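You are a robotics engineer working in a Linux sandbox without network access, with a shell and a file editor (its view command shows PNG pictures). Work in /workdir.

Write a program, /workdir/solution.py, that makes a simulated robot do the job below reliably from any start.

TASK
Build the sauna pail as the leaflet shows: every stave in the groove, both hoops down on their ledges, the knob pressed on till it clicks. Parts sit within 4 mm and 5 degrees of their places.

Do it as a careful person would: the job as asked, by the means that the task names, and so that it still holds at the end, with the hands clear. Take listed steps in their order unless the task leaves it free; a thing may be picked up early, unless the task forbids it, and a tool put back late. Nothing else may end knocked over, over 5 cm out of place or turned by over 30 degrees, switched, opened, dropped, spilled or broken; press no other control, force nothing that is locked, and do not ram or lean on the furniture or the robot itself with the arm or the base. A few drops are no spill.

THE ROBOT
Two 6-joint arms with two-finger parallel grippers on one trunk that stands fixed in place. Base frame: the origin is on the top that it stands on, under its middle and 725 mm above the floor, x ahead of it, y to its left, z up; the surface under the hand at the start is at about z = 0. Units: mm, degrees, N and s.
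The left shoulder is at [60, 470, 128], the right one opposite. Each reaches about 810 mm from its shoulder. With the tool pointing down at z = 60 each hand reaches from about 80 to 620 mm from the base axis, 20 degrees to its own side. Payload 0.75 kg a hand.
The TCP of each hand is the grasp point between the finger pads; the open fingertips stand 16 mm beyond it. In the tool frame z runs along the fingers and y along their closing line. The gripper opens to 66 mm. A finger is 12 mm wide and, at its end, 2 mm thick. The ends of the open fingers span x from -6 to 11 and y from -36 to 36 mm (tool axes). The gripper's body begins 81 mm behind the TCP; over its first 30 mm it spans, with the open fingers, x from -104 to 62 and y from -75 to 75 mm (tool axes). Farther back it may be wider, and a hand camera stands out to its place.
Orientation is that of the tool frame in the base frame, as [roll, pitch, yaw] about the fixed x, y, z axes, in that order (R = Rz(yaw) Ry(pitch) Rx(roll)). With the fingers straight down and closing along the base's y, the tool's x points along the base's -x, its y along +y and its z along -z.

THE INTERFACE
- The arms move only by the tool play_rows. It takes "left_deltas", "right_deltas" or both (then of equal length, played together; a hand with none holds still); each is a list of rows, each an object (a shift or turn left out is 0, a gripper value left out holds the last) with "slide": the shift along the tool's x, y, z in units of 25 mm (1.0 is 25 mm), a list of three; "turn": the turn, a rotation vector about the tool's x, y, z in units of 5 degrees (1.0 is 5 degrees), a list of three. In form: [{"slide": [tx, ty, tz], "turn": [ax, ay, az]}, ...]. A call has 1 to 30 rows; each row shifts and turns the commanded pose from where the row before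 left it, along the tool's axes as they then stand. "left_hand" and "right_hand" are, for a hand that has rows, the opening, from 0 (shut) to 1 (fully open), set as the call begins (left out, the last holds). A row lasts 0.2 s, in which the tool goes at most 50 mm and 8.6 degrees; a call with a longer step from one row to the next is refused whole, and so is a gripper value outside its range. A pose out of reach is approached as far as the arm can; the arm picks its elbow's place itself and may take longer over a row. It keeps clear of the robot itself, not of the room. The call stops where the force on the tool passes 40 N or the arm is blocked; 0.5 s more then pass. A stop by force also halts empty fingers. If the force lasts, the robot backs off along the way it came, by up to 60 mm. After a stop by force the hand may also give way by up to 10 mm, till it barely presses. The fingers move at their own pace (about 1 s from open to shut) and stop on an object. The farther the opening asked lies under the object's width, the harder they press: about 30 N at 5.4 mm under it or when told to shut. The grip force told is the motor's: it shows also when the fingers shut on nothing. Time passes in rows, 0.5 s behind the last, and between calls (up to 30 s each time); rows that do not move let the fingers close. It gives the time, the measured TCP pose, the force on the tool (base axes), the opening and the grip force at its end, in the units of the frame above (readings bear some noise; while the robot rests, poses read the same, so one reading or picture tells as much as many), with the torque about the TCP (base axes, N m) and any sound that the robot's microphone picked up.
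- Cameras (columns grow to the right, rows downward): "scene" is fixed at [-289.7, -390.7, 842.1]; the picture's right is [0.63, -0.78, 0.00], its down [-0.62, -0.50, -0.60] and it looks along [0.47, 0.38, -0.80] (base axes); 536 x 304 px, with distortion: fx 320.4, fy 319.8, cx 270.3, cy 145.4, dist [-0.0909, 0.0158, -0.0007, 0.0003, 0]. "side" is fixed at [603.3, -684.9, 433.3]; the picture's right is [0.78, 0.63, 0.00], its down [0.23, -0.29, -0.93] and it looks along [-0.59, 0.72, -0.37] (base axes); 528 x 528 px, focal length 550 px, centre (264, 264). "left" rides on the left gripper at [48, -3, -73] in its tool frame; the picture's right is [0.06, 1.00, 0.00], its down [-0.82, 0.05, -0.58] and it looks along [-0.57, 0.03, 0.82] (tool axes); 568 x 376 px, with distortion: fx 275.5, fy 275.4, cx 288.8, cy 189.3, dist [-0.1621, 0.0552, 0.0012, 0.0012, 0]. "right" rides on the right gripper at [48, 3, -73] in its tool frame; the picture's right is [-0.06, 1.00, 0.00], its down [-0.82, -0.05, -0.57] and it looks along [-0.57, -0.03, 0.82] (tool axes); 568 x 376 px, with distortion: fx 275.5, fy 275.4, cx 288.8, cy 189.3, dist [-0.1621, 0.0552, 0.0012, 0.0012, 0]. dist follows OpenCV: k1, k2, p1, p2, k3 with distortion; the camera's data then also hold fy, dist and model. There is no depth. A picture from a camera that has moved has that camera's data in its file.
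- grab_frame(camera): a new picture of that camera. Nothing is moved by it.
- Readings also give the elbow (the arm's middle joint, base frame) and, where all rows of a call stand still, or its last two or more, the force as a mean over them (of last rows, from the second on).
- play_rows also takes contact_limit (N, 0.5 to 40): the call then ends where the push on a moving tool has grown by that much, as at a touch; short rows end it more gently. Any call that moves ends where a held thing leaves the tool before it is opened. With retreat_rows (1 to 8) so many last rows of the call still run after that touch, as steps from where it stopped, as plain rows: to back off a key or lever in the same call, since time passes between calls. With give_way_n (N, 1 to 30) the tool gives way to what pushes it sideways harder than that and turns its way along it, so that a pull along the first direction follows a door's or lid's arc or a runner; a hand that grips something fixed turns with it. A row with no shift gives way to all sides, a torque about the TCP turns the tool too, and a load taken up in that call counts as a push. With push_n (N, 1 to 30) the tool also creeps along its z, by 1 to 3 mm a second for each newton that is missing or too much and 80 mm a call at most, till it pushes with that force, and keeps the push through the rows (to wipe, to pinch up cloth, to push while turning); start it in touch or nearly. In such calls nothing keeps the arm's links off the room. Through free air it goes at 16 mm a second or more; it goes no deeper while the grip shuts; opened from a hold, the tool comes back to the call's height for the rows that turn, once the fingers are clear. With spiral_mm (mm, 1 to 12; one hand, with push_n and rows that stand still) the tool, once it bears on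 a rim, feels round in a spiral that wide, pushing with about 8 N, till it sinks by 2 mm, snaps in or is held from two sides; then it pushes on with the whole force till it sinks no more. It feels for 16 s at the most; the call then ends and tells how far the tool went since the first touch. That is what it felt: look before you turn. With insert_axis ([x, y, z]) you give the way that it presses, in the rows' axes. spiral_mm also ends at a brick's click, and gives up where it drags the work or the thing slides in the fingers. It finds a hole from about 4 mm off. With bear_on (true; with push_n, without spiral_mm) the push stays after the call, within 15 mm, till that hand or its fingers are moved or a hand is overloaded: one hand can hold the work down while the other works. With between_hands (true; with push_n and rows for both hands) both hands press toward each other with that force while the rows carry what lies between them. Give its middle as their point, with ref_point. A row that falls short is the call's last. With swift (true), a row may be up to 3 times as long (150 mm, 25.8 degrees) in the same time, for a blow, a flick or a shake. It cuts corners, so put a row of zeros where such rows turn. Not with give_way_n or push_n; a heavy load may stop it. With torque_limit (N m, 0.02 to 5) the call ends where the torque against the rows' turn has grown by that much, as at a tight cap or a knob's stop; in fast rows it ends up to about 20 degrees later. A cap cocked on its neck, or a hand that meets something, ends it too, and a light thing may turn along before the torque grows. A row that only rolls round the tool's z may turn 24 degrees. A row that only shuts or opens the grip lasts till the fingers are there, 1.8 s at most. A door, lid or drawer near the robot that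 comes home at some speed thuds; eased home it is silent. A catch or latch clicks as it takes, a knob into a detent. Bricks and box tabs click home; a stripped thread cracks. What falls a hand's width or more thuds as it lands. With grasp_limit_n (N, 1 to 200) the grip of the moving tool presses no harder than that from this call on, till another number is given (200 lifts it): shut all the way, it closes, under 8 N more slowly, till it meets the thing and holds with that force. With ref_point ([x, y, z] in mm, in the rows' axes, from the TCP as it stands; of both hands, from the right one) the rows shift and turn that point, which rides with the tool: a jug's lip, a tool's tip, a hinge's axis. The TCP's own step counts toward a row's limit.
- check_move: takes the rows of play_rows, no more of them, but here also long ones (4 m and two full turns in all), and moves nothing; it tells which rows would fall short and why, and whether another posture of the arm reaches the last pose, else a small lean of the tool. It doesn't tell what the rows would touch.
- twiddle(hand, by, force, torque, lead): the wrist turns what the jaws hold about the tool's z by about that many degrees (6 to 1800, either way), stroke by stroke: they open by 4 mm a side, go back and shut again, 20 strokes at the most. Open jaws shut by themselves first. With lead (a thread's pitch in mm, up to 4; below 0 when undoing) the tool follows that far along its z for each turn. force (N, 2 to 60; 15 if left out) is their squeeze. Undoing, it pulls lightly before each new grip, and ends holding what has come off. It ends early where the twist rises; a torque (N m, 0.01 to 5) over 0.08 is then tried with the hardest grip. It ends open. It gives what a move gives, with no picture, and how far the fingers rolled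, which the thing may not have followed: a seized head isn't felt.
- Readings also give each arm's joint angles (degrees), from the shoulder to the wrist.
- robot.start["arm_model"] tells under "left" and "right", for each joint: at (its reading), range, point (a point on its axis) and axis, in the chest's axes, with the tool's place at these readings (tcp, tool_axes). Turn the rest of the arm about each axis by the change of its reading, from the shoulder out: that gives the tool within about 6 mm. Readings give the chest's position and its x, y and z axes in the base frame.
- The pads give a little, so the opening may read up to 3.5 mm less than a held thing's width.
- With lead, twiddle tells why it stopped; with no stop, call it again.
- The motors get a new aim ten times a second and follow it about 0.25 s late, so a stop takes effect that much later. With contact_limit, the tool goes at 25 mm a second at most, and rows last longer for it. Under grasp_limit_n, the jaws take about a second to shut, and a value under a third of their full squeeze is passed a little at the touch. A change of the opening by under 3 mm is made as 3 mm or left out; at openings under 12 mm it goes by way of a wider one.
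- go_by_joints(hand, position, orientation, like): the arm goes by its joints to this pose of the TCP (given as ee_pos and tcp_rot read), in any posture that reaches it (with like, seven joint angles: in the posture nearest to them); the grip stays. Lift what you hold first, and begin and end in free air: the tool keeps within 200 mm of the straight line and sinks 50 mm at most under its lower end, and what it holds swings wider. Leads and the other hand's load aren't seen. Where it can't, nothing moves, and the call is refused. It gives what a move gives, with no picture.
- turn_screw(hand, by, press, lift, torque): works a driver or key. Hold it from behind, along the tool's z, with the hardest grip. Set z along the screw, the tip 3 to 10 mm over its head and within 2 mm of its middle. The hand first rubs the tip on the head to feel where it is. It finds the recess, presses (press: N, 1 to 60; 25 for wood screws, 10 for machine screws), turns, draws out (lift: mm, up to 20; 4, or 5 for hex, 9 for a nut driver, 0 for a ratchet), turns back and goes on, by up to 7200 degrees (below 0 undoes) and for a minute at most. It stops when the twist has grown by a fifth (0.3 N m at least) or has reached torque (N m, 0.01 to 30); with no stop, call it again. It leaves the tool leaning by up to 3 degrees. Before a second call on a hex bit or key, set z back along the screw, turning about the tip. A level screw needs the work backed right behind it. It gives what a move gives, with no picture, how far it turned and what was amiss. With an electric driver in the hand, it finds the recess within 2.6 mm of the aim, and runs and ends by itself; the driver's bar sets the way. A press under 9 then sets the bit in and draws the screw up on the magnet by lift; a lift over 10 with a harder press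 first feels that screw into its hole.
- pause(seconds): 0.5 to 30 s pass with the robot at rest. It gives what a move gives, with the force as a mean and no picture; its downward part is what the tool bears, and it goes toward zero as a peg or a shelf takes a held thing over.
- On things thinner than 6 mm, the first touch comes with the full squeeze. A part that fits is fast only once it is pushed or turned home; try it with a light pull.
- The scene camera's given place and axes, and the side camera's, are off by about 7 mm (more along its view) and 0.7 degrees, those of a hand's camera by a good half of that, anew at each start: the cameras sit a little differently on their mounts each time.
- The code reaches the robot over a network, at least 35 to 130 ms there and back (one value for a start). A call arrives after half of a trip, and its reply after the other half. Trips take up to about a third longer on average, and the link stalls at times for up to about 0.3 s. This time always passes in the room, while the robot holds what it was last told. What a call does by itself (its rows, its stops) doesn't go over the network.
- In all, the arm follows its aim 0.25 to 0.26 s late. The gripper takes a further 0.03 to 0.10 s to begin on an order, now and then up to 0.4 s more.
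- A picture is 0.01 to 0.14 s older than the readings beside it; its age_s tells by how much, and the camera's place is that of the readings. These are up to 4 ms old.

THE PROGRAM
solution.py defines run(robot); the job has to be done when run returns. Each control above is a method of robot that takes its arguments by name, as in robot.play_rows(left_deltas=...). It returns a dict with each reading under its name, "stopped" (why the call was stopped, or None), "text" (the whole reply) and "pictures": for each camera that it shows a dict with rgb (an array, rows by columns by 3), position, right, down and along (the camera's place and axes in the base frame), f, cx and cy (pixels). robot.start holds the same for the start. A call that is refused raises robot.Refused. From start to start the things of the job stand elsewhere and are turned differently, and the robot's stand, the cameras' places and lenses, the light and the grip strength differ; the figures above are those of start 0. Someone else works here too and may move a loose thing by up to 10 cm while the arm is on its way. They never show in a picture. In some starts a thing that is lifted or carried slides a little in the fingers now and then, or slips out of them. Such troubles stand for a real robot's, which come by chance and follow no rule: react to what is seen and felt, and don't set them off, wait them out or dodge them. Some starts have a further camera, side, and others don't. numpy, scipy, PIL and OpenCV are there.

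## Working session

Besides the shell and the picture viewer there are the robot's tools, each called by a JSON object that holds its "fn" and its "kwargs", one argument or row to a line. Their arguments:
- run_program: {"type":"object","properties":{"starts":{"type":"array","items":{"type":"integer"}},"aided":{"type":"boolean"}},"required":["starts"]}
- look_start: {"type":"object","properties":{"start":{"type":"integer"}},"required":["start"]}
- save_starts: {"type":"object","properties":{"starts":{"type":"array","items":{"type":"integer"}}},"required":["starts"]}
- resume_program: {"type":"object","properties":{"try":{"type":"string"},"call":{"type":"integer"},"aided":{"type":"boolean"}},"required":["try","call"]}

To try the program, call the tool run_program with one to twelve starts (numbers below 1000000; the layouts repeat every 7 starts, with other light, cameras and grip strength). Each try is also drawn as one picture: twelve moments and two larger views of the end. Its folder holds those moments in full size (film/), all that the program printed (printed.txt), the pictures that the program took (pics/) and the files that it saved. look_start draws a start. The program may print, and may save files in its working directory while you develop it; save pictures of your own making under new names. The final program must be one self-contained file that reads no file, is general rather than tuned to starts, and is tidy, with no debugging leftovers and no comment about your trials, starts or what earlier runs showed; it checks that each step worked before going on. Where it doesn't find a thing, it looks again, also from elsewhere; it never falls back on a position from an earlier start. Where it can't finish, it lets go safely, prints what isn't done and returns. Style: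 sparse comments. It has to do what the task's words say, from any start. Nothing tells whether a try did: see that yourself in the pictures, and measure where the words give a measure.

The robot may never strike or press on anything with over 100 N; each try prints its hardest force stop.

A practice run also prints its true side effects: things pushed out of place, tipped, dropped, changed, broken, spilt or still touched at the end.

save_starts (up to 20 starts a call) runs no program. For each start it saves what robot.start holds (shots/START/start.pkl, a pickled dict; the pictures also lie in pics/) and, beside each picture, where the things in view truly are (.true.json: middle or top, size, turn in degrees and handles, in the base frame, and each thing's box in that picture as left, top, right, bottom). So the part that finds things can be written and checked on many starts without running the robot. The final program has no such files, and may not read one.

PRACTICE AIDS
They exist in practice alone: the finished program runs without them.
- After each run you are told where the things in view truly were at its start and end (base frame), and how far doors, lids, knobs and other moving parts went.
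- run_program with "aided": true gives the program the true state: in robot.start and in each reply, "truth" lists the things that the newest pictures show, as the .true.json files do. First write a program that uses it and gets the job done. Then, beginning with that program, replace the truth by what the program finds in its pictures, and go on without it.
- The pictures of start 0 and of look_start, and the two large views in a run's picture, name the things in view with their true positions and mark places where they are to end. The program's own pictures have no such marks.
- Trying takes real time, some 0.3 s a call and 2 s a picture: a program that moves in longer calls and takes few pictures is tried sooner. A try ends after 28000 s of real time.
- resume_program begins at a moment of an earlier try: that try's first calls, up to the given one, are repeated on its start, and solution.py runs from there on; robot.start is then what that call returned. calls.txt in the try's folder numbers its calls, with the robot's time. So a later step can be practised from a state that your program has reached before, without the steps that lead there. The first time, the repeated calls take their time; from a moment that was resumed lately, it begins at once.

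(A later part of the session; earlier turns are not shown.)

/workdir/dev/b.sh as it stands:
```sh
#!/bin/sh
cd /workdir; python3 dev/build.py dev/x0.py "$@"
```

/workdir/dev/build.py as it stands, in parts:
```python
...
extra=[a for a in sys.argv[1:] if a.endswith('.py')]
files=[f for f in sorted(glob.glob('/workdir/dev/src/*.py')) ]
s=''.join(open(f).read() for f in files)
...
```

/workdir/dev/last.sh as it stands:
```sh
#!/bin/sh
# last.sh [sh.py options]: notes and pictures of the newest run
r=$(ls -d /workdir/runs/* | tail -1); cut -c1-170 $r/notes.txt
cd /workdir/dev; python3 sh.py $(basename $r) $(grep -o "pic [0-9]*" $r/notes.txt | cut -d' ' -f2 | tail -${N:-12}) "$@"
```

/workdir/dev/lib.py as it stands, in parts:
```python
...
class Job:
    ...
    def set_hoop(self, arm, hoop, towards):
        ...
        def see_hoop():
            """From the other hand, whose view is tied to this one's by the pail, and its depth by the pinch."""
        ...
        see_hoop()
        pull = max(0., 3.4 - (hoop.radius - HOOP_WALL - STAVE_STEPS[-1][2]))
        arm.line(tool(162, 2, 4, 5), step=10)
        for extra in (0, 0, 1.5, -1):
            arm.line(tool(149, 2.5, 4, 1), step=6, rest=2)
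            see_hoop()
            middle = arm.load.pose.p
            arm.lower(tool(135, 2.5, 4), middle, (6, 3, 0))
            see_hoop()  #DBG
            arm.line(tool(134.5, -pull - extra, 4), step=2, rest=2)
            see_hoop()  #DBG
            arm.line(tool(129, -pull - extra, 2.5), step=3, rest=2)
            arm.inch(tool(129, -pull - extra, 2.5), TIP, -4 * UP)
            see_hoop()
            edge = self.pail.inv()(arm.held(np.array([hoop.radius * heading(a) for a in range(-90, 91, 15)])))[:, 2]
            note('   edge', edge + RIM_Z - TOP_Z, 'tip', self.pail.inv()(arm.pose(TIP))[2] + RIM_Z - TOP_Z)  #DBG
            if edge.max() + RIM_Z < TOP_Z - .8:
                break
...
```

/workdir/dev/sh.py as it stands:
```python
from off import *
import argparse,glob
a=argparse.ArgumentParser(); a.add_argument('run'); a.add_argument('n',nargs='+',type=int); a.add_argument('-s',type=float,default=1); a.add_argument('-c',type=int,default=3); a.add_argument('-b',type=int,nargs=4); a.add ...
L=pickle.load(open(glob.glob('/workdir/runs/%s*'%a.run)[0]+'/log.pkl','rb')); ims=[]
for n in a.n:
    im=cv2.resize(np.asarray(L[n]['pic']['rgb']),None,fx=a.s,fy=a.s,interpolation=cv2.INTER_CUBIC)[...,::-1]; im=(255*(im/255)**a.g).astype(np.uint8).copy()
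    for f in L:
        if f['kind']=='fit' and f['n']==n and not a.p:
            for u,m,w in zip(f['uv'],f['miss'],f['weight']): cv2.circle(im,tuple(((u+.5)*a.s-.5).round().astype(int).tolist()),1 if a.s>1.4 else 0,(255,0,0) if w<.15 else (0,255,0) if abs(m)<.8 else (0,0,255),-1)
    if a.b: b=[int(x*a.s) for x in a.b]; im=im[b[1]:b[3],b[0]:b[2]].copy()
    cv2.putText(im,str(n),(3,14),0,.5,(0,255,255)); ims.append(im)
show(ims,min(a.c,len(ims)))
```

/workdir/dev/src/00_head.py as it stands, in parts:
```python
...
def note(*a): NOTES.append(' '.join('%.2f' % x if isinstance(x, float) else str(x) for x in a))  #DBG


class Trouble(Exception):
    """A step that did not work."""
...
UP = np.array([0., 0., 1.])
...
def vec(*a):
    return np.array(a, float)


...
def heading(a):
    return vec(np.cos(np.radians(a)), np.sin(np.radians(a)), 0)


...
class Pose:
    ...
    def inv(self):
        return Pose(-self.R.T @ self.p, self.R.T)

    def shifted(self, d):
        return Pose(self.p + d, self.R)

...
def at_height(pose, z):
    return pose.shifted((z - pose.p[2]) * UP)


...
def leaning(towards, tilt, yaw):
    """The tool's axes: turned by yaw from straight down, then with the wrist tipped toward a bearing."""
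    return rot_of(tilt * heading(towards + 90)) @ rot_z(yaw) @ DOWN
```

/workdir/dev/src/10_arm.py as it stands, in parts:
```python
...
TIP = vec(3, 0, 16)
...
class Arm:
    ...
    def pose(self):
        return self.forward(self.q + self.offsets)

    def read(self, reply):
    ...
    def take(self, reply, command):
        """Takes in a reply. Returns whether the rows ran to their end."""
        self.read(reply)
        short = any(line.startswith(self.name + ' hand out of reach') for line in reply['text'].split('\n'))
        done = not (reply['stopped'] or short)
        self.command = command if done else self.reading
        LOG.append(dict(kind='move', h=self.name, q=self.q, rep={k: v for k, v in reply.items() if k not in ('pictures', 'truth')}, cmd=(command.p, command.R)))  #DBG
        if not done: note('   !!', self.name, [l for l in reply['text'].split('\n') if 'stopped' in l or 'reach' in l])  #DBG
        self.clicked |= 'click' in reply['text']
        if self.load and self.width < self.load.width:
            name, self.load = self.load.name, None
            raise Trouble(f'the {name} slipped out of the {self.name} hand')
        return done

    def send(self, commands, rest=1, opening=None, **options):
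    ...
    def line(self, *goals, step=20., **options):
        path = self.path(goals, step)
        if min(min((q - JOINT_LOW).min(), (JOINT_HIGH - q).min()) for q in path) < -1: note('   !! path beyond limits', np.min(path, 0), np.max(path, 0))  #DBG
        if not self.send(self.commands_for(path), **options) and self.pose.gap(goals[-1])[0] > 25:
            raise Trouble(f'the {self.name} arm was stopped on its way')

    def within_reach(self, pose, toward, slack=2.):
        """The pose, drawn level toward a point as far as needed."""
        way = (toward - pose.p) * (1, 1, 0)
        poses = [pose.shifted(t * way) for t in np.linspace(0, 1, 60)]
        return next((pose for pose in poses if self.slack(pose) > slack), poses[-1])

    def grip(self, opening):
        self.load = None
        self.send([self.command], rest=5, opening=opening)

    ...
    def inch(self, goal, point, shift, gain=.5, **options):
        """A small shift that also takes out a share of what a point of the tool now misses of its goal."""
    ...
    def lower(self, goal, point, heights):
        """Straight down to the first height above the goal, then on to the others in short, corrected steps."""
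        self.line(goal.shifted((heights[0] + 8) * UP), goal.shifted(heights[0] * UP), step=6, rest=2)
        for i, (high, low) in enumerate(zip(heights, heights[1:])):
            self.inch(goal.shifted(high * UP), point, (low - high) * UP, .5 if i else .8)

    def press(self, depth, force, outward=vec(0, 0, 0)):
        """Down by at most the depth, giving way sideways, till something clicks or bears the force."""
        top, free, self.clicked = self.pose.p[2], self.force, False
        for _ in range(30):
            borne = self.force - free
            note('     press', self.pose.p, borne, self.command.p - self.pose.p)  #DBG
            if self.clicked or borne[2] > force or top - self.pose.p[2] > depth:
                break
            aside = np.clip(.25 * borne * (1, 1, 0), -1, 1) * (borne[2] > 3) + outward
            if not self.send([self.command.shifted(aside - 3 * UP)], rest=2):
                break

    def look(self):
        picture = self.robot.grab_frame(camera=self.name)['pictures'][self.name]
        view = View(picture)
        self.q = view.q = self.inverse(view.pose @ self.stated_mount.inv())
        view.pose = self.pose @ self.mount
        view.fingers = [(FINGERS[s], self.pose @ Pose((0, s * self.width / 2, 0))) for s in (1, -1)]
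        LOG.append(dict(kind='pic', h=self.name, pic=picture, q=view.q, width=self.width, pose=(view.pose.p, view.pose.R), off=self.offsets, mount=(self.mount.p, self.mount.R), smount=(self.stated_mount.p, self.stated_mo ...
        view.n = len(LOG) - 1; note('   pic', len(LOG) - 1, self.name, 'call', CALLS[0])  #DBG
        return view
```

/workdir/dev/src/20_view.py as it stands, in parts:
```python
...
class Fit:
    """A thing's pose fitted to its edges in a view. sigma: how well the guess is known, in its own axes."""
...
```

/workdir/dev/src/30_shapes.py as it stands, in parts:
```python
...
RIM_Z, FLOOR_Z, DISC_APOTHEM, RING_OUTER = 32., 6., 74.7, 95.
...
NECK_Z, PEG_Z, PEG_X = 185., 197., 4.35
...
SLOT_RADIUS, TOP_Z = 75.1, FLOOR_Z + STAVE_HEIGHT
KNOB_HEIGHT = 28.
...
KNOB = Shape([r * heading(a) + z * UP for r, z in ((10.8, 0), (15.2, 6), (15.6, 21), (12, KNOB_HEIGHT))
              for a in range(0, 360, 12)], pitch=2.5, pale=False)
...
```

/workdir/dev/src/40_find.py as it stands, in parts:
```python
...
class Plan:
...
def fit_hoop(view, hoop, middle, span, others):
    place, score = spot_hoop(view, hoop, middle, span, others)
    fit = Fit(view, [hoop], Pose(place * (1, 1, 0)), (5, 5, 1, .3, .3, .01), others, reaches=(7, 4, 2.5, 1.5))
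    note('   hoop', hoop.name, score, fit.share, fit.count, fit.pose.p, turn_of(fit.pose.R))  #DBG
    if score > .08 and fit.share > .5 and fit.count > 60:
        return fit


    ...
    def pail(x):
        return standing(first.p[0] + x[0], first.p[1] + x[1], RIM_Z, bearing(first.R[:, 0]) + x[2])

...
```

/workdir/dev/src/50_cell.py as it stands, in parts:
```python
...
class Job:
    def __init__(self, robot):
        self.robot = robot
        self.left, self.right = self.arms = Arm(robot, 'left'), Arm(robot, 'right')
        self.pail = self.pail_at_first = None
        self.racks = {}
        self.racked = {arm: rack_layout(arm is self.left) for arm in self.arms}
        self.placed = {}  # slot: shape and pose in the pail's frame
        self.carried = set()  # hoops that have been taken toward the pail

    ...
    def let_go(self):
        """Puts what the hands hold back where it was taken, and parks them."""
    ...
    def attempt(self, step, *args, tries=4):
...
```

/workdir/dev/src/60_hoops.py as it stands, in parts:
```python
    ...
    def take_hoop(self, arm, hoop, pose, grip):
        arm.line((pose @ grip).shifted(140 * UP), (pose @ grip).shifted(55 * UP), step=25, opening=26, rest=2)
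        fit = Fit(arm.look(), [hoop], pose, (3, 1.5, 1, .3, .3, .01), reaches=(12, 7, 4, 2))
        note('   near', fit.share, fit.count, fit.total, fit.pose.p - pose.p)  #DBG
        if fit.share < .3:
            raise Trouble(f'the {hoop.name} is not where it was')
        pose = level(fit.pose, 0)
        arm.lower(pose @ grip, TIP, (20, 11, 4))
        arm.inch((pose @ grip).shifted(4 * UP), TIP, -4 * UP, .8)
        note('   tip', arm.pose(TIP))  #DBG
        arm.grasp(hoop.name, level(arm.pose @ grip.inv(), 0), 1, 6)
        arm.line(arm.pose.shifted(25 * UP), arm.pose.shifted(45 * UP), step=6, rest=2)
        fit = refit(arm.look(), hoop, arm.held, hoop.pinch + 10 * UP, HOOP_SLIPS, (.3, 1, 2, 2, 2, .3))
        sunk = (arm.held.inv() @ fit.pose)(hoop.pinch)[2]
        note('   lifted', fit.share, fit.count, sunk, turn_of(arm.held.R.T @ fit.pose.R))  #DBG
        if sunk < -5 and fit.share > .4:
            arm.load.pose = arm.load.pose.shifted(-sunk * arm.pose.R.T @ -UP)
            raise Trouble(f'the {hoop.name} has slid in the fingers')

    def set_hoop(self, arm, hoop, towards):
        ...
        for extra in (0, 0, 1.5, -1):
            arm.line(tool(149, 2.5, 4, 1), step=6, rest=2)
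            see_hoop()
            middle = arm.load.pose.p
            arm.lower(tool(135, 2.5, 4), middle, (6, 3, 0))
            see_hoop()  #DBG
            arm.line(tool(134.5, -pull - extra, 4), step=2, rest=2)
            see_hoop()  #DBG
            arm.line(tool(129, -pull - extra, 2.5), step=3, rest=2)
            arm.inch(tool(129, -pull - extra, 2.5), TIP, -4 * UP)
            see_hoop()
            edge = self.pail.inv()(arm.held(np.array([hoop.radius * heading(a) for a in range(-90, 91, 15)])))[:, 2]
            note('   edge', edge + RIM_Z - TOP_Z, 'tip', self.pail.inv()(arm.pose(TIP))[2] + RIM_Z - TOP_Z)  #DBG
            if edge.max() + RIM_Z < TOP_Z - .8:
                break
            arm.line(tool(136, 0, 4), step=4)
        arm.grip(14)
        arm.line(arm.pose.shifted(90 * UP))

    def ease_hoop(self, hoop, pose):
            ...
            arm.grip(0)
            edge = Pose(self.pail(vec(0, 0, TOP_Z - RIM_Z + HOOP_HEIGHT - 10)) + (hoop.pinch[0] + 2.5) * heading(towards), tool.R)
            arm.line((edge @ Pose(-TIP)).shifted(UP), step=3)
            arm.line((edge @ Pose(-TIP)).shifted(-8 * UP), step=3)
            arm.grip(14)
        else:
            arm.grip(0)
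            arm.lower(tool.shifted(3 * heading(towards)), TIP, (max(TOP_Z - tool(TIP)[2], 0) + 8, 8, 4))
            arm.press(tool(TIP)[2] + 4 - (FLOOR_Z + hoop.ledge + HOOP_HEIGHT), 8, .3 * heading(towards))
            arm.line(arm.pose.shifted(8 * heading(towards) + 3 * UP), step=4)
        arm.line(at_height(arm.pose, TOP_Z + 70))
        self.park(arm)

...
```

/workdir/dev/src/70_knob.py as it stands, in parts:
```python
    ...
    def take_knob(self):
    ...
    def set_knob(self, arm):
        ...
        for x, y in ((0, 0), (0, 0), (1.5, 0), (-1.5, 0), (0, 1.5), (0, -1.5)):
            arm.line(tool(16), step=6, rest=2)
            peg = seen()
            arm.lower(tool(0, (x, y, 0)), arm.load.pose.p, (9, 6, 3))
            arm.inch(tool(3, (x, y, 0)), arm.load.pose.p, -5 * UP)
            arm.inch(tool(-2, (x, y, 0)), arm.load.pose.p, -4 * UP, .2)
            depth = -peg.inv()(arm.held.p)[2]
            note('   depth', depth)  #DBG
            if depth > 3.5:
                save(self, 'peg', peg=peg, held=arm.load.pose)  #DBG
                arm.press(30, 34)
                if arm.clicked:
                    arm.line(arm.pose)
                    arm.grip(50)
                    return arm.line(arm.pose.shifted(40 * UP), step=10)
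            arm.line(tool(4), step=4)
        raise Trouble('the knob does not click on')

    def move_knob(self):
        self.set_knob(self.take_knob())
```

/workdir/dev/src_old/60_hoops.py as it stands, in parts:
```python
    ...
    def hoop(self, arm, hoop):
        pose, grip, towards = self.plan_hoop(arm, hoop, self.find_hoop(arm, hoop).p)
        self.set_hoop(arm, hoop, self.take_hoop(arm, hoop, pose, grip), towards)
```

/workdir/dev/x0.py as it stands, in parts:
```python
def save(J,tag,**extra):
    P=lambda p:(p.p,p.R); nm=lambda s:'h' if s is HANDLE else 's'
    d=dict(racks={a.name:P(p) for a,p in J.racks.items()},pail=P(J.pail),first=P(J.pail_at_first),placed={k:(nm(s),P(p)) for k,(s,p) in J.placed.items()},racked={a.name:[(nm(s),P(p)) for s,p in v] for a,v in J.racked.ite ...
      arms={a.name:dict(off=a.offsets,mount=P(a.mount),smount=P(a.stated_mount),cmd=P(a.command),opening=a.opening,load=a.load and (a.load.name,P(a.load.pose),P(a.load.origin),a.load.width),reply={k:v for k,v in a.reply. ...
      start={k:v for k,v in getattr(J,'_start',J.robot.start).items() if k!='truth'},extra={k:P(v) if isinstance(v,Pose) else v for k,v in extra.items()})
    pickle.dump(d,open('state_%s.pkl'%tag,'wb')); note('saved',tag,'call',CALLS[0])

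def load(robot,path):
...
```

```bash
cd /workdir; N=12 dev/last.sh -c 4 -s 1.1 -b 130 0 450 240 | grep -v "   pic"; cat $(ls -d runs/* | tail -1)/printed.txt
```

```text
   scene 9
scene hoop [  69. -283.    9.] 0.23277497
   hoop black hoop 0.402941 0.99 110 [  71.57 -282.63   -5.75] [0.03 0.14 0.  ]
== hoop (0.0, 1, 0) 0.00 -90
   near 0.53 23 43 [-0.17  1.7   0.74]
     inch [-0. -0. -9.] -> [-0.42 -0.02 -0.24] [0.12 0.22 0.3 ]
     inch [-0. -0. -7.] -> [ 0.36 -0.02  0.64] [0.12 0.2  0.6 ]
     inch [-0. -0. -4.] -> [-0.11  0.11 -0.28] [0.24 0.28 0.57]
   tip [ 158.59 -280.82    2.72]
   width 2.50
   lifted 0.96 23 0.35 [ 6.45 -1.14  0.11]
   wall 0.89 67 [243.33 -24.85 134.66] [ 0.2   0.25 15.81] +- [0.33 0.96 0.96]
   wall 0.94 194 [242.92 -25.4  134.38] [-0.05  0.   16.31] +- [0.13 0.32 0.25]
   hoop 0.88 101 [-3.   13.68 48.03] tilt [ 6.45 -1.02  0.96] slid -1.99 moved [ 0.25 -0.29  0.05]
   hoop 0.75 104 [-3.33  2.4  13.25] tilt [-0.38 -4.63 -0.44] slid -1.79 moved [ 0.03  1.02 -0.1 ]
     inch [-0. -0. -3.] -> [-0.42  0.08 -0.8 ] [-0.49  0.21  0.16]
     inch [-0. -0. -3.] -> [-0.33  0.43  0.97] [-0.37  0.16  0.34]
   hoop 0.89 127 [-2.97 -0.41  2.1 ] tilt [-0.23 -4.21  0.35] slid -1.43 moved [-0.03 -0.07 -0.11]
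   hoop 0.88 127 [ 1.52 -0.26 -1.89] tilt [-0.2  -4.16  0.36] slid -1.41 moved [ 0.01 -0.52  0.09]
     inch [-0. -0. -4.] -> [0.06 0.24 0.12] [-0.22 -0.08  0.11]
   hoop 0.90 133 [ 1.96  0.07 -8.86] tilt [ 0.08 -2.24  0.06] slid -0.69 moved [-0.09  0.12 -0.38]
   edge [-9.4  -8.42 -7.47 -6.61 -5.91 -5.41 -5.14 -5.13 -5.37 -5.85 -6.53 -7.37 -8.31] tip -2.08
   wall 0.97 258 [243.22 -25.43 134.44] [ 0.21 -0.05 16.98] +- [0.09 0.28 0.17]
   on pail 0.93 74 [  0.4   -1.93 104.69] tilt [-0.26  1.17] +- [0.24 0.41 0.95]
saved black call 507
   scene 97
scene knob [  63. -138.   14.] 0.35901576
   knob 0.4107884 0.83 55 [  64.88 -140.11   -0.21] [ 0.12  0.05 -0.  ]
== knob 28 right -45.00 28.00 2.82 38.43
   near 0.92 59 [-0.86 -0.27 -0.44] +- [0.27 0.26 0.35]
     inch [-0. -0. -7.] -> [-1.41 -0.39  0.63] [ 0.08 -0.02  0.52]
     inch [-0. -0. -7.] -> [-1.4   0.47  0.49] [0.18 0.03 0.63]
     inch [-0. -0. -6.] -> [-0.66 -0.26  0.84] [0.16 0.07 0.74]
   width 29.80
   knob 0.68 36 [-1.58  1.41  0.72] [0.19 0.5  0.  ] +- [0.18 0.19 0.14]
   peg 0.65 53 [ 0.88 -0.08 -1.27] +- [0.41 0.31 0.62] rel [-0.3  -0.17 30.29]
   knob 0.73 38 [-0.38  0.41 -0.21] [0.27 0.23 0.  ] +- [0.18 0.18 0.15]
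   peg 0.62 56 [ 0.05  0.07 -0.56] +- [0.42 0.33 0.6 ] rel [ 0.84 -0.3  15.48]
     inch [-0. -0. -3.] -> [-0.21 -0.16 -2.  ] [-0.25  0.1   0.16]
     inch [-0. -0. -3.] -> [-0.02 -0.02  0.65] [-0.15  0.02  0.18]
     inch [-0. -0. -5.] -> [-0.26  0.01 -0.09] [-0.17  0.04  0.25]
     inch [-0. -0. -4.] -> [-0.42 -0.37 -0.68] [-0.23  0.06  0.34]
   depth 6.68
saved peg call 528
     press [318.22  -4.17 216.45] [0. 0. 0.] [ 1.07 -3.78 24.91]
     press [318.16  -4.26 214.75] [0.86 0.81 0.66] [ 1.15 -3.73 23.59]
     press [318.1   -4.23 214.54] [0.09 0.01 1.49] [ 1.21 -3.8  20.77]
     press [317.9   -4.53 214.41] [-0.18 -0.74  3.24] [ 1.42 -3.54 17.87]
     press [317.75  -4.76 214.44] [-0.99 -1.42  3.94] [ 1.5  -3.46 14.86]
     press [317.62  -4.77 214.32] [-1.43 -1.93  5.44] [ 1.41 -3.77 11.97]
     press [316.93  -5.64 214.39] [-2.22 -3.01  6.1 ] [ 1.73 -3.38  8.88]
     press [316.49  -6.27 214.19] [-2.3  -2.71  7.25] [ 1.57 -3.52  6.1 ]
     press [316.11  -6.72 214.16] [-1.79 -2.39  9.  ] [ 1.44 -3.72  3.11]
     press [315.84  -7.21 214.  ] [-2.31 -3.03 10.53] [ 1.26 -3.83  0.29]
     press [314.75  -7.85 214.04] [-1.46 -3.14 11.32] [ 1.75 -3.95 -2.74]
     press [314.52  -7.82 213.87] [-2.67 -3.93 12.84] [ 1.62 -4.76 -5.62]
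     press [313.84  -8.89 213.65] [-2.39 -3.6  14.56] [ 1.63 -4.69 -8.41]
     press [313.46  -9.13 213.45] [-2.95 -4.39 15.59] [  1.43  -5.34 -11.25]
   ~~ ['heard: snap']
     press [312.28 -10.73 210.95] [-3.1  -5.46 14.81] [  1.86  -4.67 -11.75]
     press [311.21 -11.99 206.07] [-4.78 -8.59 12.02] [ 2.13 -4.4  -9.92]
     press [310.32 -13.94 198.65] [-4.93 -8.32  9.33] [ 1.98 -3.42 -5.49]
     press [309.81 -14.21 196.15] [-3.89 -7.56  9.21] [ 1.46 -4.13 -5.97]
     press [309.27 -15.26 191.65] [-1.62 -3.48 11.89] [ 1.02 -4.11 -4.47]
     press [309.29 -15.63 191.49] [-1.66 -3.78 12.75] [ 0.56 -4.64 -7.32]
     press [309.23 -16.56 190.8 ] [-1.53 -3.45 14.08] [ 0.25 -4.67 -9.65]
     press [309.11 -16.79 190.28] [-1.81 -4.27 15.17] [ -0.01  -5.26 -12.1 ]
     press [308.84 -17.34 188.8 ] [-1.7  -3.56 15.74] [ -0.2   -5.77 -13.6 ]
     press [308.63 -18.86 186.52] [-1.1  -3.43 15.77] [ -0.43  -5.14 -14.33]
     press [308.67 -19.26 186.34] [-1.48 -4.49 17.42] [ -0.78  -5.64 -17.13]
   knob 0.20 10 [ -3.52   1.88 -10.46] [ 0.22  0.53 -0.  ] +- [0.48 0.39 0.41]
   peg 0.08 7 [ 1.63 -2.79 -0.09] +- [1.13 0.69 0.95] rel [-2.89  1.37 12.81]
     inch [-0. -0. -3.] -> [-0.53 -0.04 -0.71] [-0.34  0.09 -0.19]
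     inch [-0. -0. -3.] -> [-0.28 -0.14 -1.09] [-0.32  0.05 -0.16]
     inch [-0. -0. -5.] -> [-0.44 -0.01  0.91] [-0.28  0.02 -0.1 ]
     inch [-0. -0. -4.] -> [-0.5  -0.25  1.  ] [-0.28  0.02 -0.06]
   depth 5.00
saved peg call 560
     press [318.11  -4.02 218.13] [0. 0. 0.] [ 0.7  -2.8  24.15]
     press [318.19  -3.78 215.99] [-0.36  0.19  0.83] [ 0.64 -3.08 23.26]
     press [317.98  -3.89 213.52] [-0.5  -0.3   1.01] [ 0.85 -3.01 22.7 ]
     press [317.62  -4.25 213.23] [-0.44 -0.49  1.92] [ 1.23 -2.7  19.96]
     press [317.76  -4.2  213.25] [-0.38 -0.28  4.37] [ 1.09 -2.78 16.92]
     press [317.8   -4.15 213.13] [-0.9  -1.37  5.41] [ 0.9  -2.91 14.06]
     press [317.61  -4.87 213.19] [-0.94 -1.83  6.22] [ 0.88 -2.52 10.99]
     press [317.37  -5.44 212.91] [-1.42 -1.6   7.71] [ 0.88 -2.44  8.3 ]
     press [317.18  -6.15 212.96] [-1.56 -2.88  8.78] [ 0.77 -2.15  5.28]
     press [317.    -6.44 212.87] [-1.42 -3.42 10.15] [ 0.5  -2.58  2.34]
     press [316.53  -7.27 212.83] [-1.77 -3.   11.58] [ 0.59 -2.58 -0.58]
     press [316.26  -7.74 212.75] [-1.83 -3.41 13.04] [ 0.42 -2.83 -3.54]
     press [315.82  -7.85 212.76] [-1.66 -3.33 14.41] [ 0.41 -3.6  -6.56]
     press [315.16  -8.72 212.36] [-2.41 -2.99 15.25] [ 0.7  -3.57 -9.12]
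     press [314.76  -9.18 212.32] [-2.73 -2.99 16.73] [  0.49  -3.87 -12.07]
     press [314.15  -9.32 212.38] [-2.34 -3.32 17.9 ] [  0.43  -4.42 -15.1 ]
     press [313.51  -9.79 212.09] [-2.59 -2.78 19.87] [  0.55  -4.78 -17.81]
     press [313.2   -9.83 211.4 ] [-1.65 -2.12 21.15] [  0.19  -5.44 -20.1 ]
   TROUBLE the knob slipped out of the right hand
Traceback (most recent call last):
  File "solution.py", line 1568, in run
    _run(Counted())
    ~~~~^^^^^^^^^^^
  File "solution.py", line 1549, in run
    J.attempt(J.move_knob,tries=1)
    ~~~~~~~~~^^^^^^^^^^^^^^^^^^^^^
  File "solution.py", line 897, in attempt
    return step(*args)
  File "solution.py", line 1488, in move_knob
    self.set_knob(self.take_knob())
    ~~~~~~~~~~~~~^^^^^^^^^^^^^^^^^^
  File "solution.py", line 1479, in set_knob
    arm.press(30, 34)
    ~~~~~~~~~^^^^^^^^
  File "solution.py", line 350, in press
    if not self.send([self.command.shifted(aside - 3 * UP)], rest=2):
           ~~~~~~~~~^^^^^^^^^^^^^^^^^^^^^^^^^^^^^^^^^^^^^^^^^^^^^^^^
  File "solution.py", line 262, in send
    if not self.take(reply, part[-1][1]):
           ~~~~~~~~~^^^^^^^^^^^^^^^^^^^^
  File "solution.py", line 251, in take
    raise Trouble(f'the {name} slipped out of the {self.name} hand')
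<run_path>.Trouble: the knob slipped out of the right hand

Traceback (most recent call last):
  File "solution.py", line 1568, in run
    _run(Counted())
    ~~~~^^^^^^^^^^^
  File "solution.py", line 1549, in run
    J.attempt(J.move_knob,tries=1)
    ~~~~~~~~~^^^^^^^^^^^^^^^^^^^^^
  File "solution.py", line 897, in attempt
    return step(*args)
  File "solution.py", line 1488, in move_knob
    self.set_knob(self.take_knob())
    ~~~~~~~~~~~~~^^^^^^^^^^^^^^^^^^
  File "solution.py", line 1479, in set_knob
    arm.press(30, 34)
    ~~~~~~~~~^^^^^^^^
  File "solution.py", line 350, in press
    if not self.send([self.command.shifted(aside - 3 * UP)], rest=2):
           ~~~~~~~~~^^^^^^^^^^^^^^^^^^^^^^^^^^^^^^^^^^^^^^^^^^^^^^^^
  File "solution.py", line 262, in send
    if not self.take(reply, part[-1][1]):
           ~~~~~~~~~^^^^^^^^^^^^^^^^^^^^
  File "solution.py", line 251, in take
    raise Trouble(f'the {name} slipped out of the {self.name} hand')
<run_path>.Trouble: the knob slipped out of the right hand
```

```bash
cd /workdir/dev; cat > ed.py <<'E'
import os; os.chdir('/workdir/dev/src')
def sub(f,a,b,n=1):
    s=open(f).read(); assert s.count(a)>=1,(f,a); open(f,'w').write(s.replace(a,b,n))
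def between(f,a,b,new):
    s=open(f).read(); i=s.index(a); j=s.index(b,i) if b else len(s); open(f,'w').write(s[:i]+new+s[j:])
H,A,V,S,F,C,O,K,R='00_head.py 10_arm.py 20_view.py 30_shapes.py 40_find.py 50_cell.py 60_hoops.py 70_knob.py 90_run.py'.split()
E
python3 - <<'E'
from ed import *
sub(A,"self.clicked |= 'click' in reply['text']","self.clicked |= 'snap' in reply['text'] or 'click' in reply['text']")
between(A,'    def press(','    def look(','''    def press(self, depth, force, step=3., drift=vec(0, 0, 0)):
        """Down by at most the depth, till something clicks or bears the force."""
        start, free, self.clicked = self.pose(TIP), self.force, False
        for i in range(30):
            miss = start + i * drift - self.pose(TIP)
            note('     press', self.pose(TIP), self.force - free, self.command.p - self.pose.p)  #DBG
            if self.clicked or (self.force - free)[2] > force or miss[2] > depth:
                break
            if not self.send([self.command.shifted(np.clip(.3 * miss, -1, 1) * (1, 1, 0) + drift - step * UP)], rest=2):
                break

''')
sub(O,"fit.count > 60:","fit.count > 35:")
sub(O,'''        if sunk < -5 and fit.share > .4:
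            arm.load.pose = arm.load.pose.shifted(-sunk * arm.pose.R.T @ -UP)
            raise Trouble(f'the {hoop.name} has slid in the fingers')
''','''        if fit.share > .6:
            arm.load.pose = arm.pose.inv() @ fit.pose
            if sunk < -5:
                raise Trouble(f'the {hoop.name} has slid in the fingers')
''')
sub(O,'''            arm.line(tool(129, -pull - extra, 2.5), step=3, rest=2)
            arm.inch(tool(129, -pull - extra, 2.5), TIP, -4 * UP)
''','''            goal = tool(130.5, -pull - extra, 2.5)
            arm.line(goal, step=3, rest=2)
            left = self.pail.inv()(goal(TIP))[2] + RIM_Z - TOP_Z  # till the inner fingertip is level with the staves
            arm.inch(goal, TIP, -np.clip(left + .5, 1, 7) * UP, .7)
''')
sub(O,"8, .3 * heading(towards))","8, drift=.3 * heading(towards))")
between(K,"            if depth > 3.5:",None,'''            if depth > 3.5:
                break
            arm.line(tool(4), step=4)
        else:
            raise Trouble('the knob does not go on the peg')
        arm.inch(arm.pose, TIP, -max(10 - depth, 1) * UP)
        arm.grip(50)
        self.knob = peg.shifted((NECK_Z - PEG_Z + 1) * UP)
        arm.line(arm.pose.shifted(45 * UP), step=10, rest=2)

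    def press_knob(self, arm):
        axes = leaning(125 * arm.side, 28, 125 * arm.side - 180)
        tool = Pose(self.knob(KNOB_HEIGHT * UP), axes) @ Pose(-TIP)
        arm.line(arm.within_reach(at_height(arm.pose, max(arm.pose.p[2], 260)), tool.p), tool.shifted(25 * UP), rest=2, opening=50)
        fit = Fit(arm.look(), [KNOB], self.knob, (2, 2, 1.5, .5, .5, .01), reaches=(10, 6, 3, 1.5))
        note('   on peg', fit.share, fit.count, fit.pose.p - self.knob.p)  #DBG
        if fit.share < .45:
            self.knob = None
            raise Trouble('the knob is not seen on the peg')
        tool = tool.shifted(fit.pose.p - self.knob.p)
        arm.grip(0)
        arm.lower(tool, TIP, (10, 6, 2.5))
        arm.press(10, 33, step=4)
        arm.line(tool.shifted(4 * UP), step=4)
        arm.line(tool.shifted(35 * UP), step=10)
        if not arm.clicked:
            raise Trouble('the knob did not click')

    def move_knob(self):
        if not self.knob:
            self.presser = self.take_knob()
            self.set_knob(self.presser)
            save(self, 'peg', knob=self.knob)  #DBG
        self.press_knob(self.presser)
''')
sub(C,"        self.pail = self.pail_at_first = None\n","        self.pail = self.pail_at_first = None\n        self.knob = self.presser = None  # the knob's pose once it is on the peg, and the arm that put it there\n")
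E
cat > x6.py <<'E'

def run(robot):
    J=load(robot,'/workdir/runs/029_start1/state_black.pkl'); L,R=J.arms
    J.attempt(J.move_knob,tries=1)
    J.let_go()
E
cd ..; dev/b.sh dev/x6.py
```

```text
(no output)
```

{"fn": "resume_program", "kwargs": {
  "try": "029_start1",
  "call": 507,
  "aided": true
}}

```text
start 1: the program ran to its end; ended at 838 s after 44 calls; force stops 0; side effects: none; picture: runs/030_start1/film.png
truly, at the start (base frame, mm): pail bottom middle [207.0, -26.0, 16.0], turned -95.0 degrees; handle stave middle [319.0, 233.0, 111.0], turned -106.0 degrees; stave middle [306.0, 185.0, 76.0], turned -106.0 degrees; stave middle [292.0, 137.0, 76.0], turned -106.0 degrees; stave middle [261.0, 249.0, 76.0], turned -106.0 degrees; stave middle [248.0, 201.0, 76.0], turned -106.0 degrees; stave middle [234.0, 153.0, 76.0], turned -106.0 degrees; stave middle [323.0, -232.0, 76.0], turned -93.0 degrees; stave middle [321.0, -282.0, 76.0], turned -93.0 degrees; stave middle [319.0, -332.0, 76.0], turned -93.0 degrees; stave middle [263.0, -229.0, 76.0], turned -93.0 degrees; stave middle [261.0, -279.0, 76.0], turned -93.0 degrees; stave middle [259.0, -329.0, 76.0], turned -93.0 degrees; copper hoop middle [73.0, 193.0, 9.0], turned -90.0 degrees; black hoop middle [71.0, -279.0, 9.0], turned -100.0 degrees; grip knob middle [67.0, -137.0, 14.0], turned -73.0 degrees
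truly, at the end (base frame, mm): pail bottom middle [246.0, -22.0, 16.0], turned -74.0 degrees; handle stave middle [325.0, 1.0, 105.0], turned 16.0 degrees; stave middle [166.0, -1.0, 70.0], turned 166.0 degrees; stave middle [266.0, 58.0, 70.0], turned 76.0 degrees; stave middle [187.0, 36.0, 70.0], turned 135.0 degrees; stave middle [223.0, 57.0, 70.0], turned 106.0 degrees; stave middle [303.0, 37.0, 70.0], turned 46.0 degrees; stave middle [227.0, -103.0, 70.0], turned -104.0 degrees; stave middle [306.0, -79.0, 70.0], turned -44.0 degrees; stave middle [326.0, -42.0, 70.0], turned -13.0 degrees; stave middle [165.0, -45.0, 70.0], turned -164.0 degrees; stave middle [188.0, -82.0, 70.0], turned -134.0 degrees; stave middle [270.0, -101.0, 70.0], turned -73.0 degrees; copper hoop middle [246.0, -22.0, 73.0], turned -4.0 degrees; black hoop middle [246.0, -23.0, 113.0], turned 170.0 degrees; grip knob middle [321.0, 0.0, 205.0], turned -153.0 degrees
```

```bash
cd /workdir; N=5 dev/last.sh -c 5 -s 1.1 -b 130 0 450 240 | grep -v "   pic" | tail -32; cat $(ls -d runs/* | tail -1)/printed.txt
```

```text
== knob 28 right -45.00 28.00 2.79 38.43
   near 0.98 63 [-0.86 -0.16 -0.22] +- [0.23 0.22 0.29]
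     inch [-0. -0. -7.] -> [-1.2  -0.7   0.72] [ 0.3  -0.3   0.37]
     inch [-0. -0. -7.] -> [-1.2   0.72  0.26] [ 0.39 -0.23  0.51]
     inch [-0. -0. -6.] -> [-1.89 -0.34  0.52] [ 0.35 -0.12  0.69]
   width 29.80
   knob 0.66 35 [-1.76  1.61  0.92] [0.41 0.37 0.  ] +- [0.18 0.19 0.15]
   peg 0.65 51 [ 0.7  -0.35 -1.32] +- [0.43 0.32 0.62] rel [ 0.22 -0.36 33.29]
   knob 0.74 39 [-0.32  0.44 -0.19] [0.27 0.09 0.  ] +- [0.18 0.19 0.14]
   peg 0.62 56 [ 0.15  0.3  -0.46] +- [0.41 0.3  0.59] rel [-0.76  0.57 16.64]
     inch [-0. -0. -3.] -> [-0.06 -0.35  0.55] [-0.02  0.07 -0.34]
     inch [-0. -0. -3.] -> [ 0.05 -0.07  1.88] [ 0.08 -0.02 -0.34]
     inch [-0. -0. -5.] -> [-0.61 -0.49 -0.95] [-0.09  0.05 -0.21]
     inch [-0. -0. -4.] -> [-0.83 -0.06 -0.23] [-0.02  0.03 -0.18]
   depth 6.23
     inch [-0.   -0.   -3.77] -> [0.5  0.34 1.45] [ 0.21 -0.12  0.04]
saved peg call 531
   on peg 0.81 52 [-0.42 -1.3   2.13]
     inch [-0. -0. -4.] -> [ 0.18 -0.24 -0.78] [-0.18  0.29 -0.26]
     inch [-0.  -0.  -3.5] -> [ 0.13 -0.35  1.62] [ 0.02  0.19 -0.22]
     press [319.79  -3.39 224.48] [0. 0. 0.] [-0.5  -4.18 24.07]
     press [319.53  -3.57 224.38] [-0.16 -1.29  1.82] [-0.22 -3.9  20.23]
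     press [318.97  -3.81 224.61] [-2.76 -6.11 -0.18] [ 0.46 -3.45 16.03]
     press [319.07  -3.59 224.42] [-1.41 -3.84  4.55] [ 0.61 -3.46 12.19]
     press [319.06  -3.52 224.37] [-1.89 -4.32  6.1 ] [ 0.9  -3.33  8.31]
     press [319.05  -3.4  224.32] [-2.32 -4.75  8.1 ] [ 1.23 -3.31  4.42]
     press [319.06  -3.36 224.26] [-2.92 -5.88  9.5 ] [ 1.55 -3.2   0.54]
     press [319.41  -3.83 223.29] [-3.   -6.64 11.13] [ 1.46 -2.69 -2.49]
     press [320.21  -3.43 223.5 ] [-3.74 -7.58 12.42] [ 0.84 -2.83 -6.61]
     press [320.07  -3.56 223.45] [-3.48 -8.05 14.34] [  0.87  -2.6  -10.53]
   ~~ ['heard: snap']
     press [320.1   -3.28 223.18] [-4.2  -8.46 16.31] [  0.79  -2.7  -14.16]
```

```bash
cd /workdir/dev; python3 - <<'E'
from ed import *
sub(O,"            see_hoop()  #DBG\n","",2)
E
cat > rep.py <<'E'
"""rep.py RUN: digest of the notes of each try of a run"""
import sys,glob,re
for d in sorted(glob.glob('/workdir/runs/%s_*'%sys.argv[1]),key=lambda d:int(d.split('start')[1])):
    try: N=open(d+'/notes.txt').read().split('\n')
    except Exception: print(d,'no notes'); continue
    print('#',d[14:],'|',open(d+'/printed.txt').read().strip()[-300:].replace('\n',' / '))
    out=[]; cur=None
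    for l in N:
        w=l.split()
        if l.startswith('== slot'): cur=['%s:t%s'%(w[2],w[7])]; out.append(cur)
        elif l.startswith('=='): cur=[w[1]]; out.append(cur)
        elif cur is None: pass
        elif l.startswith('   depth'): cur.append('d%.0f'%float(w[1]))
        elif l.startswith('   in hand'):
            v=[float(x) for x in re.findall(r'-?\d+\.?\d*(?:e-?\d+)?',l)]
            if v[0]<.55 or max(abs(x) for x in v[2:5])>3.5: cur.append('[%.2f y%.0f z%.0f]'%(v[0],v[3],v[4]))
        elif l.startswith('   edge'): cur.append('e%.1f'%max(float(x) for x in re.findall(r'-?\d+\.?\d*',l.split('tip')[0])))
        elif l.startswith('   lifted'): cur.append('s%.0f'%float(w[3]))
        elif l.startswith('   ~~'): cur.append(l.split('heard:')[-1].strip(" ]'"))
        elif 'TROUBLE' in l or 'STOPPED' in l: cur.append('<'+' '.join(w[1:])+'>')
        elif l.startswith('   !!'): cur.append('!'+('lim' if 'limits' in l else 'reach' if 'reach' in l else 'left' if 'left the' in l else 'stop'))
    pre=[l.strip()[:90] for l in N[:next((i for i,l in enumerate(N) if l.startswith('== slot')),len(N))] if l.startswith(('calib 1','drag','   !!','   TROUBLE'))]
    print('  ',' ; '.join(pre)); print('  ',' | '.join(' '.join(c) for c in out))
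E
cd ..; dev/b.sh
```

```text
(no output)
```

{"fn": "run_program", "kwargs": {
  "starts": [6,0,2],
  "aided": true
}}

```text
start 6: the program ran to its end; ended at 386 s after 227 calls; force stops 0; side effects: none; picture: runs/031_start6/film.png
truly, at the start (base frame, mm): pail bottom middle [162.0, -15.0, 16.0], turned -88.0 degrees; handle stave middle [264.0, 226.0, 111.0], turned -95.0 degrees; stave middle [260.0, 176.0, 76.0], turned -95.0 degrees; stave middle [256.0, 126.0, 76.0], turned -95.0 degrees; stave middle [204.0, 231.0, 76.0], turned -95.0 degrees; stave middle [200.0, 181.0, 76.0], turned -95.0 degrees; stave middle [196.0, 131.0, 76.0], turned -95.0 degrees; stave middle [238.0, -197.0, 76.0], turned -91.0 degrees; stave middle [238.0, -247.0, 76.0], turned -91.0 degrees; stave middle [237.0, -297.0, 76.0], turned -91.0 degrees; stave middle [178.0, -197.0, 76.0], turned -91.0 degrees; stave middle [178.0, -247.0, 76.0], turned -91.0 degrees; stave middle [177.0, -297.0, 76.0], turned -91.0 degrees; copper hoop middle [23.0, 238.0, 9.0], turned -97.0 degrees; black hoop middle [23.0, -262.0, 9.0], turned -93.0 degrees; grip knob middle [30.0, -118.0, 14.0], turned -83.0 degrees
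truly, at the end (base frame, mm): pail bottom middle [209.0, -27.0, 16.0], turned -74.0 degrees; handle stave middle [289.0, -6.0, 105.0], turned 16.0 degrees; stave middle [149.0, 30.0, 70.0], turned 136.0 degrees; stave middle [187.0, 53.0, 70.0], turned 105.0 degrees; stave middle [204.0, 231.0, 76.0], turned -95.0 degrees; stave middle [230.0, 53.0, 70.0], turned 75.0 degrees; stave middle [267.0, 31.0, 70.0], turned 46.0 degrees; stave middle [238.0, -197.0, 76.0], turned -91.0 degrees; stave middle [238.0, -247.0, 76.0], turned -91.0 degrees; stave middle [237.0, -297.0, 76.0], turned -91.0 degrees; stave middle [178.0, -197.0, 76.0], turned -91.0 degrees; stave middle [178.0, -247.0, 76.0], turned -91.0 degrees; stave middle [177.0, -297.0, 76.0], turned -91.0 degrees; copper hoop middle [23.0, 238.0, 9.0], turned -97.0 degrees; black hoop middle [23.0, -262.0, 9.0], turned -93.0 degrees; grip knob middle [30.0, -118.0, 14.0], turned -83.0 degrees
Trying again, as slot 5 is out of reach.
Trying again, as slot 5 is out of reach.
Trying again, as slot 5 is out of reach.
Stopped, as slot 5 is out of reach. Not done: the left staves, the right staves, the copper hoop, the black hoop, the knob.

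start 0: the program ran to its end; ended at 559 s after 354 calls; force stops 0; side effects: none; picture: runs/031_start0/film.png
truly, at the start (base frame, mm): pail bottom middle [186.0, 13.0, 16.0], turned -77.0 degrees; handle stave middle [258.0, 278.0, 111.0], turned -101.0 degrees; stave middle [249.0, 229.0, 76.0], turned -101.0 degrees; stave middle [239.0, 180.0, 76.0], turned -101.0 degrees; stave middle [199.0, 289.0, 76.0], turned -101.0 degrees; stave middle [190.0, 240.0, 76.0], turned -101.0 degrees; stave middle [180.0, 191.0, 76.0], turned -101.0 degrees; stave middle [247.0, -223.0, 76.0], turned -97.0 degrees; stave middle [241.0, -272.0, 76.0], turned -97.0 degrees; stave middle [235.0, -322.0, 76.0], turned -97.0 degrees; stave middle [188.0, -215.0, 76.0], turned -97.0 degrees; stave middle [182.0, -265.0, 76.0], turned -97.0 degrees; stave middle [175.0, -314.0, 76.0], turned -97.0 degrees; copper hoop middle [38.0, 254.0, 9.0], turned -89.0 degrees; black hoop middle [23.0, -251.0, 9.0], turned -84.0 degrees; grip knob middle [18.0, -95.0, 14.0], turned -94.0 degrees
truly, at the end (base frame, mm): pail bottom middle [228.0, 10.0, 16.0], turned -72.0 degrees; handle stave middle [307.0, 36.0, 105.0], turned 18.0 degrees; stave middle [166.0, 66.0, 70.0], turned 138.0 degrees; stave middle [202.0, 90.0, 70.0], turned 108.0 degrees; stave middle [146.0, 27.0, 70.0], turned 168.0 degrees; stave middle [245.0, 92.0, 70.0], turned 78.0 degrees; stave middle [283.0, 72.0, 70.0], turned 48.0 degrees; stave middle [149.0, -16.0, 70.0], turned -162.0 degrees; stave middle [289.0, -46.0, 70.0], turned -43.0 degrees; stave middle [309.0, -7.0, 70.0], turned -13.0 degrees; stave middle [173.0, -52.0, 70.0], turned -132.0 degrees; stave middle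 [181.0, -265.0, 76.0], turned -98.0 degrees; stave middle [175.0, -315.0, 76.0], turned -98.0 degrees; copper hoop middle [38.0, 254.0, 9.0], turned -89.0 degrees; black hoop middle [23.0, -251.0, 9.0], turned -84.0 degrees; grip knob middle [18.0, -95.0, 14.0], turned -94.0 degrees
Stopped, as the stave in slot 10 is not seen standing in the groove. Not done: the right staves, the copper hoop, the black hoop, the knob.

start 2: the program ran to its end; ended at 113 s after 63 calls; force stops 0; side effects: none; picture: runs/031_start2/film.png
truly, at the start (base frame, mm): pail bottom middle [218.0, -51.0, 16.0], turned -94.0 degrees; handle stave middle [312.0, 208.0, 111.0], turned -97.0 degrees; stave middle [306.0, 159.0, 76.0], turned -97.0 degrees; stave middle [300.0, 109.0, 76.0], turned -97.0 degrees; stave middle [253.0, 216.0, 76.0], turned -97.0 degrees; stave middle [247.0, 166.0, 76.0], turned -97.0 degrees; stave middle [241.0, 116.0, 76.0], turned -97.0 degrees; stave middle [310.0, -255.0, 76.0], turned -99.0 degrees; stave middle [302.0, -304.0, 76.0], turned -99.0 degrees; stave middle [295.0, -354.0, 76.0], turned -99.0 degrees; stave middle [250.0, -246.0, 76.0], turned -99.0 degrees; stave middle [243.0, -295.0, 76.0], turned -99.0 degrees; stave middle [235.0, -344.0, 76.0], turned -99.0 degrees; copper hoop middle [81.0, 200.0, 9.0], turned -100.0 degrees; black hoop middle [78.0, -279.0, 9.0], turned -80.0 degrees; grip knob middle [32.0, -126.0, 14.0], turned -89.0 degrees
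truly, at the end (base frame, mm): pail bottom middle [254.0, -53.0, 16.0], turned -73.0 degrees; handle stave middle [312.0, 208.0, 111.0], turned -97.0 degrees; stave middle [306.0, 159.0, 76.0], turned -97.0 degrees; stave middle [300.0, 109.0, 76.0], turned -97.0 degrees; stave middle [253.0, 216.0, 76.0], turned -97.0 degrees; stave middle [247.0, 166.0, 76.0], turned -97.0 degrees; stave middle [241.0, 116.0, 76.0], turned -97.0 degrees; stave middle [310.0, -255.0, 76.0], turned -99.0 degrees; stave middle [302.0, -304.0, 76.0], turned -99.0 degrees; stave middle [295.0, -354.0, 76.0], turned -99.0 degrees; stave middle [250.0, -246.0, 76.0], turned -99.0 degrees; stave middle [243.0, -295.0, 76.0], turned -99.0 degrees; stave middle [235.0, -344.0, 76.0], turned -99.0 degrees; copper hoop middle [81.0, 200.0, 9.0], turned -100.0 degrees; black hoop middle [78.0, -279.0, 9.0], turned -80.0 degrees; grip knob middle [32.0, -126.0, 14.0], turned -89.0 degrees
Trying again, as slot 0 is out of reach.
Trying again, as slot 0 is out of reach.
Trying again, as slot 0 is out of reach.
Stopped, as slot 0 is out of reach. Not done: the handle stave, the left staves, the right staves, the copper hoop, the black hoop, the knob.
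```

```bash
cd /workdir; python3 dev/rep.py 031
```

```text
# 031_start0 | Stopped, as the stave in slot 10 is not seen standing in the groove. Not done: the right staves, the copper hoop, the black hoop, the knob.
   calib 14 [0.17 0.12 0.21 0.16 0.08 0.05] [180.66  14.25  32.  ] -16.62 ; drag 44.74 1.43 ; drag 5.26 1.55 ; drag 1.83 0.37
   0:t10 d4 [0.71 y6 z-0] | 1:t12 d5 | 2:t10 d7 | 3:t10 d4 | 4:t10 d4 [0.46 y0 z0] | 5:t24 !lim d6 | 6:t24 d4 | 7:t10 d4 | 11:t12 d5 d4 | 10:t10 d4 <the stave in slot 10 is not seen standing in the groove>
# 031_start2 | Trying again, as slot 0 is out of reach. / Trying again, as slot 0 is out of reach. / Trying again, as slot 0 is out of reach. / Stopped, as slot 0 is out of reach. Not done: the handle stave, the left staves, the right staves, the copper hoop, the black hoop, the knob.
   !! path beyond limits [ 27.73 -24.52  11.23   1.18 105.64  28.03] [ 65.57  46.31  98.16  2 ; calib 13 [0.41 0.19 0.35 0.26 0.14 0.09] [225.6  -55.31  32.  ] -4.09 ; drag 36.36 19.21 ; drag 2.27 0.64
   0:t14 <slot 0 is out of reach> | 0:t14 <slot 0 is out of reach> | 0:t14 <slot 0 is out of reach> | 0:t14 <slot 0 is out of reach> <slot 0 is out of reach>
# 031_start6 | Trying again, as slot 5 is out of reach. / Trying again, as slot 5 is out of reach. / Trying again, as slot 5 is out of reach. / Stopped, as slot 5 is out of reach. Not done: the left staves, the right staves, the copper hoop, the black hoop, the knob.
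   calib 14 [0.23 0.22 0.24 0.19 0.2  0.05] [159.05 -15.61  32.  ] 3.03 ; drag 43.80 11.92 ; drag 53.21 10.55 ; drag 6.05 1.52 ; drag 1.73 1.57
   0:t10 d5 | 1:t12 d4 [0.53 y1 z-0] | 2:t10 d4 | 3:t2 [0.54 y0 z-0] [0.61 y-2 z-4] d4 [0.34 y0 z0] [0.53 y-3 z-2] d4 [0.43 y-0 z-1] | 4:t12 d4 [0.41 y-1 z-0] | 5:t24 <slot 5 is out of reach> | 5:t24 <slot 5 is out of reach> | 5:t24 <slot 5 is out of reach> | 5:t24 <slot 5 is out of reach> <slot 5 is out of reach>
```

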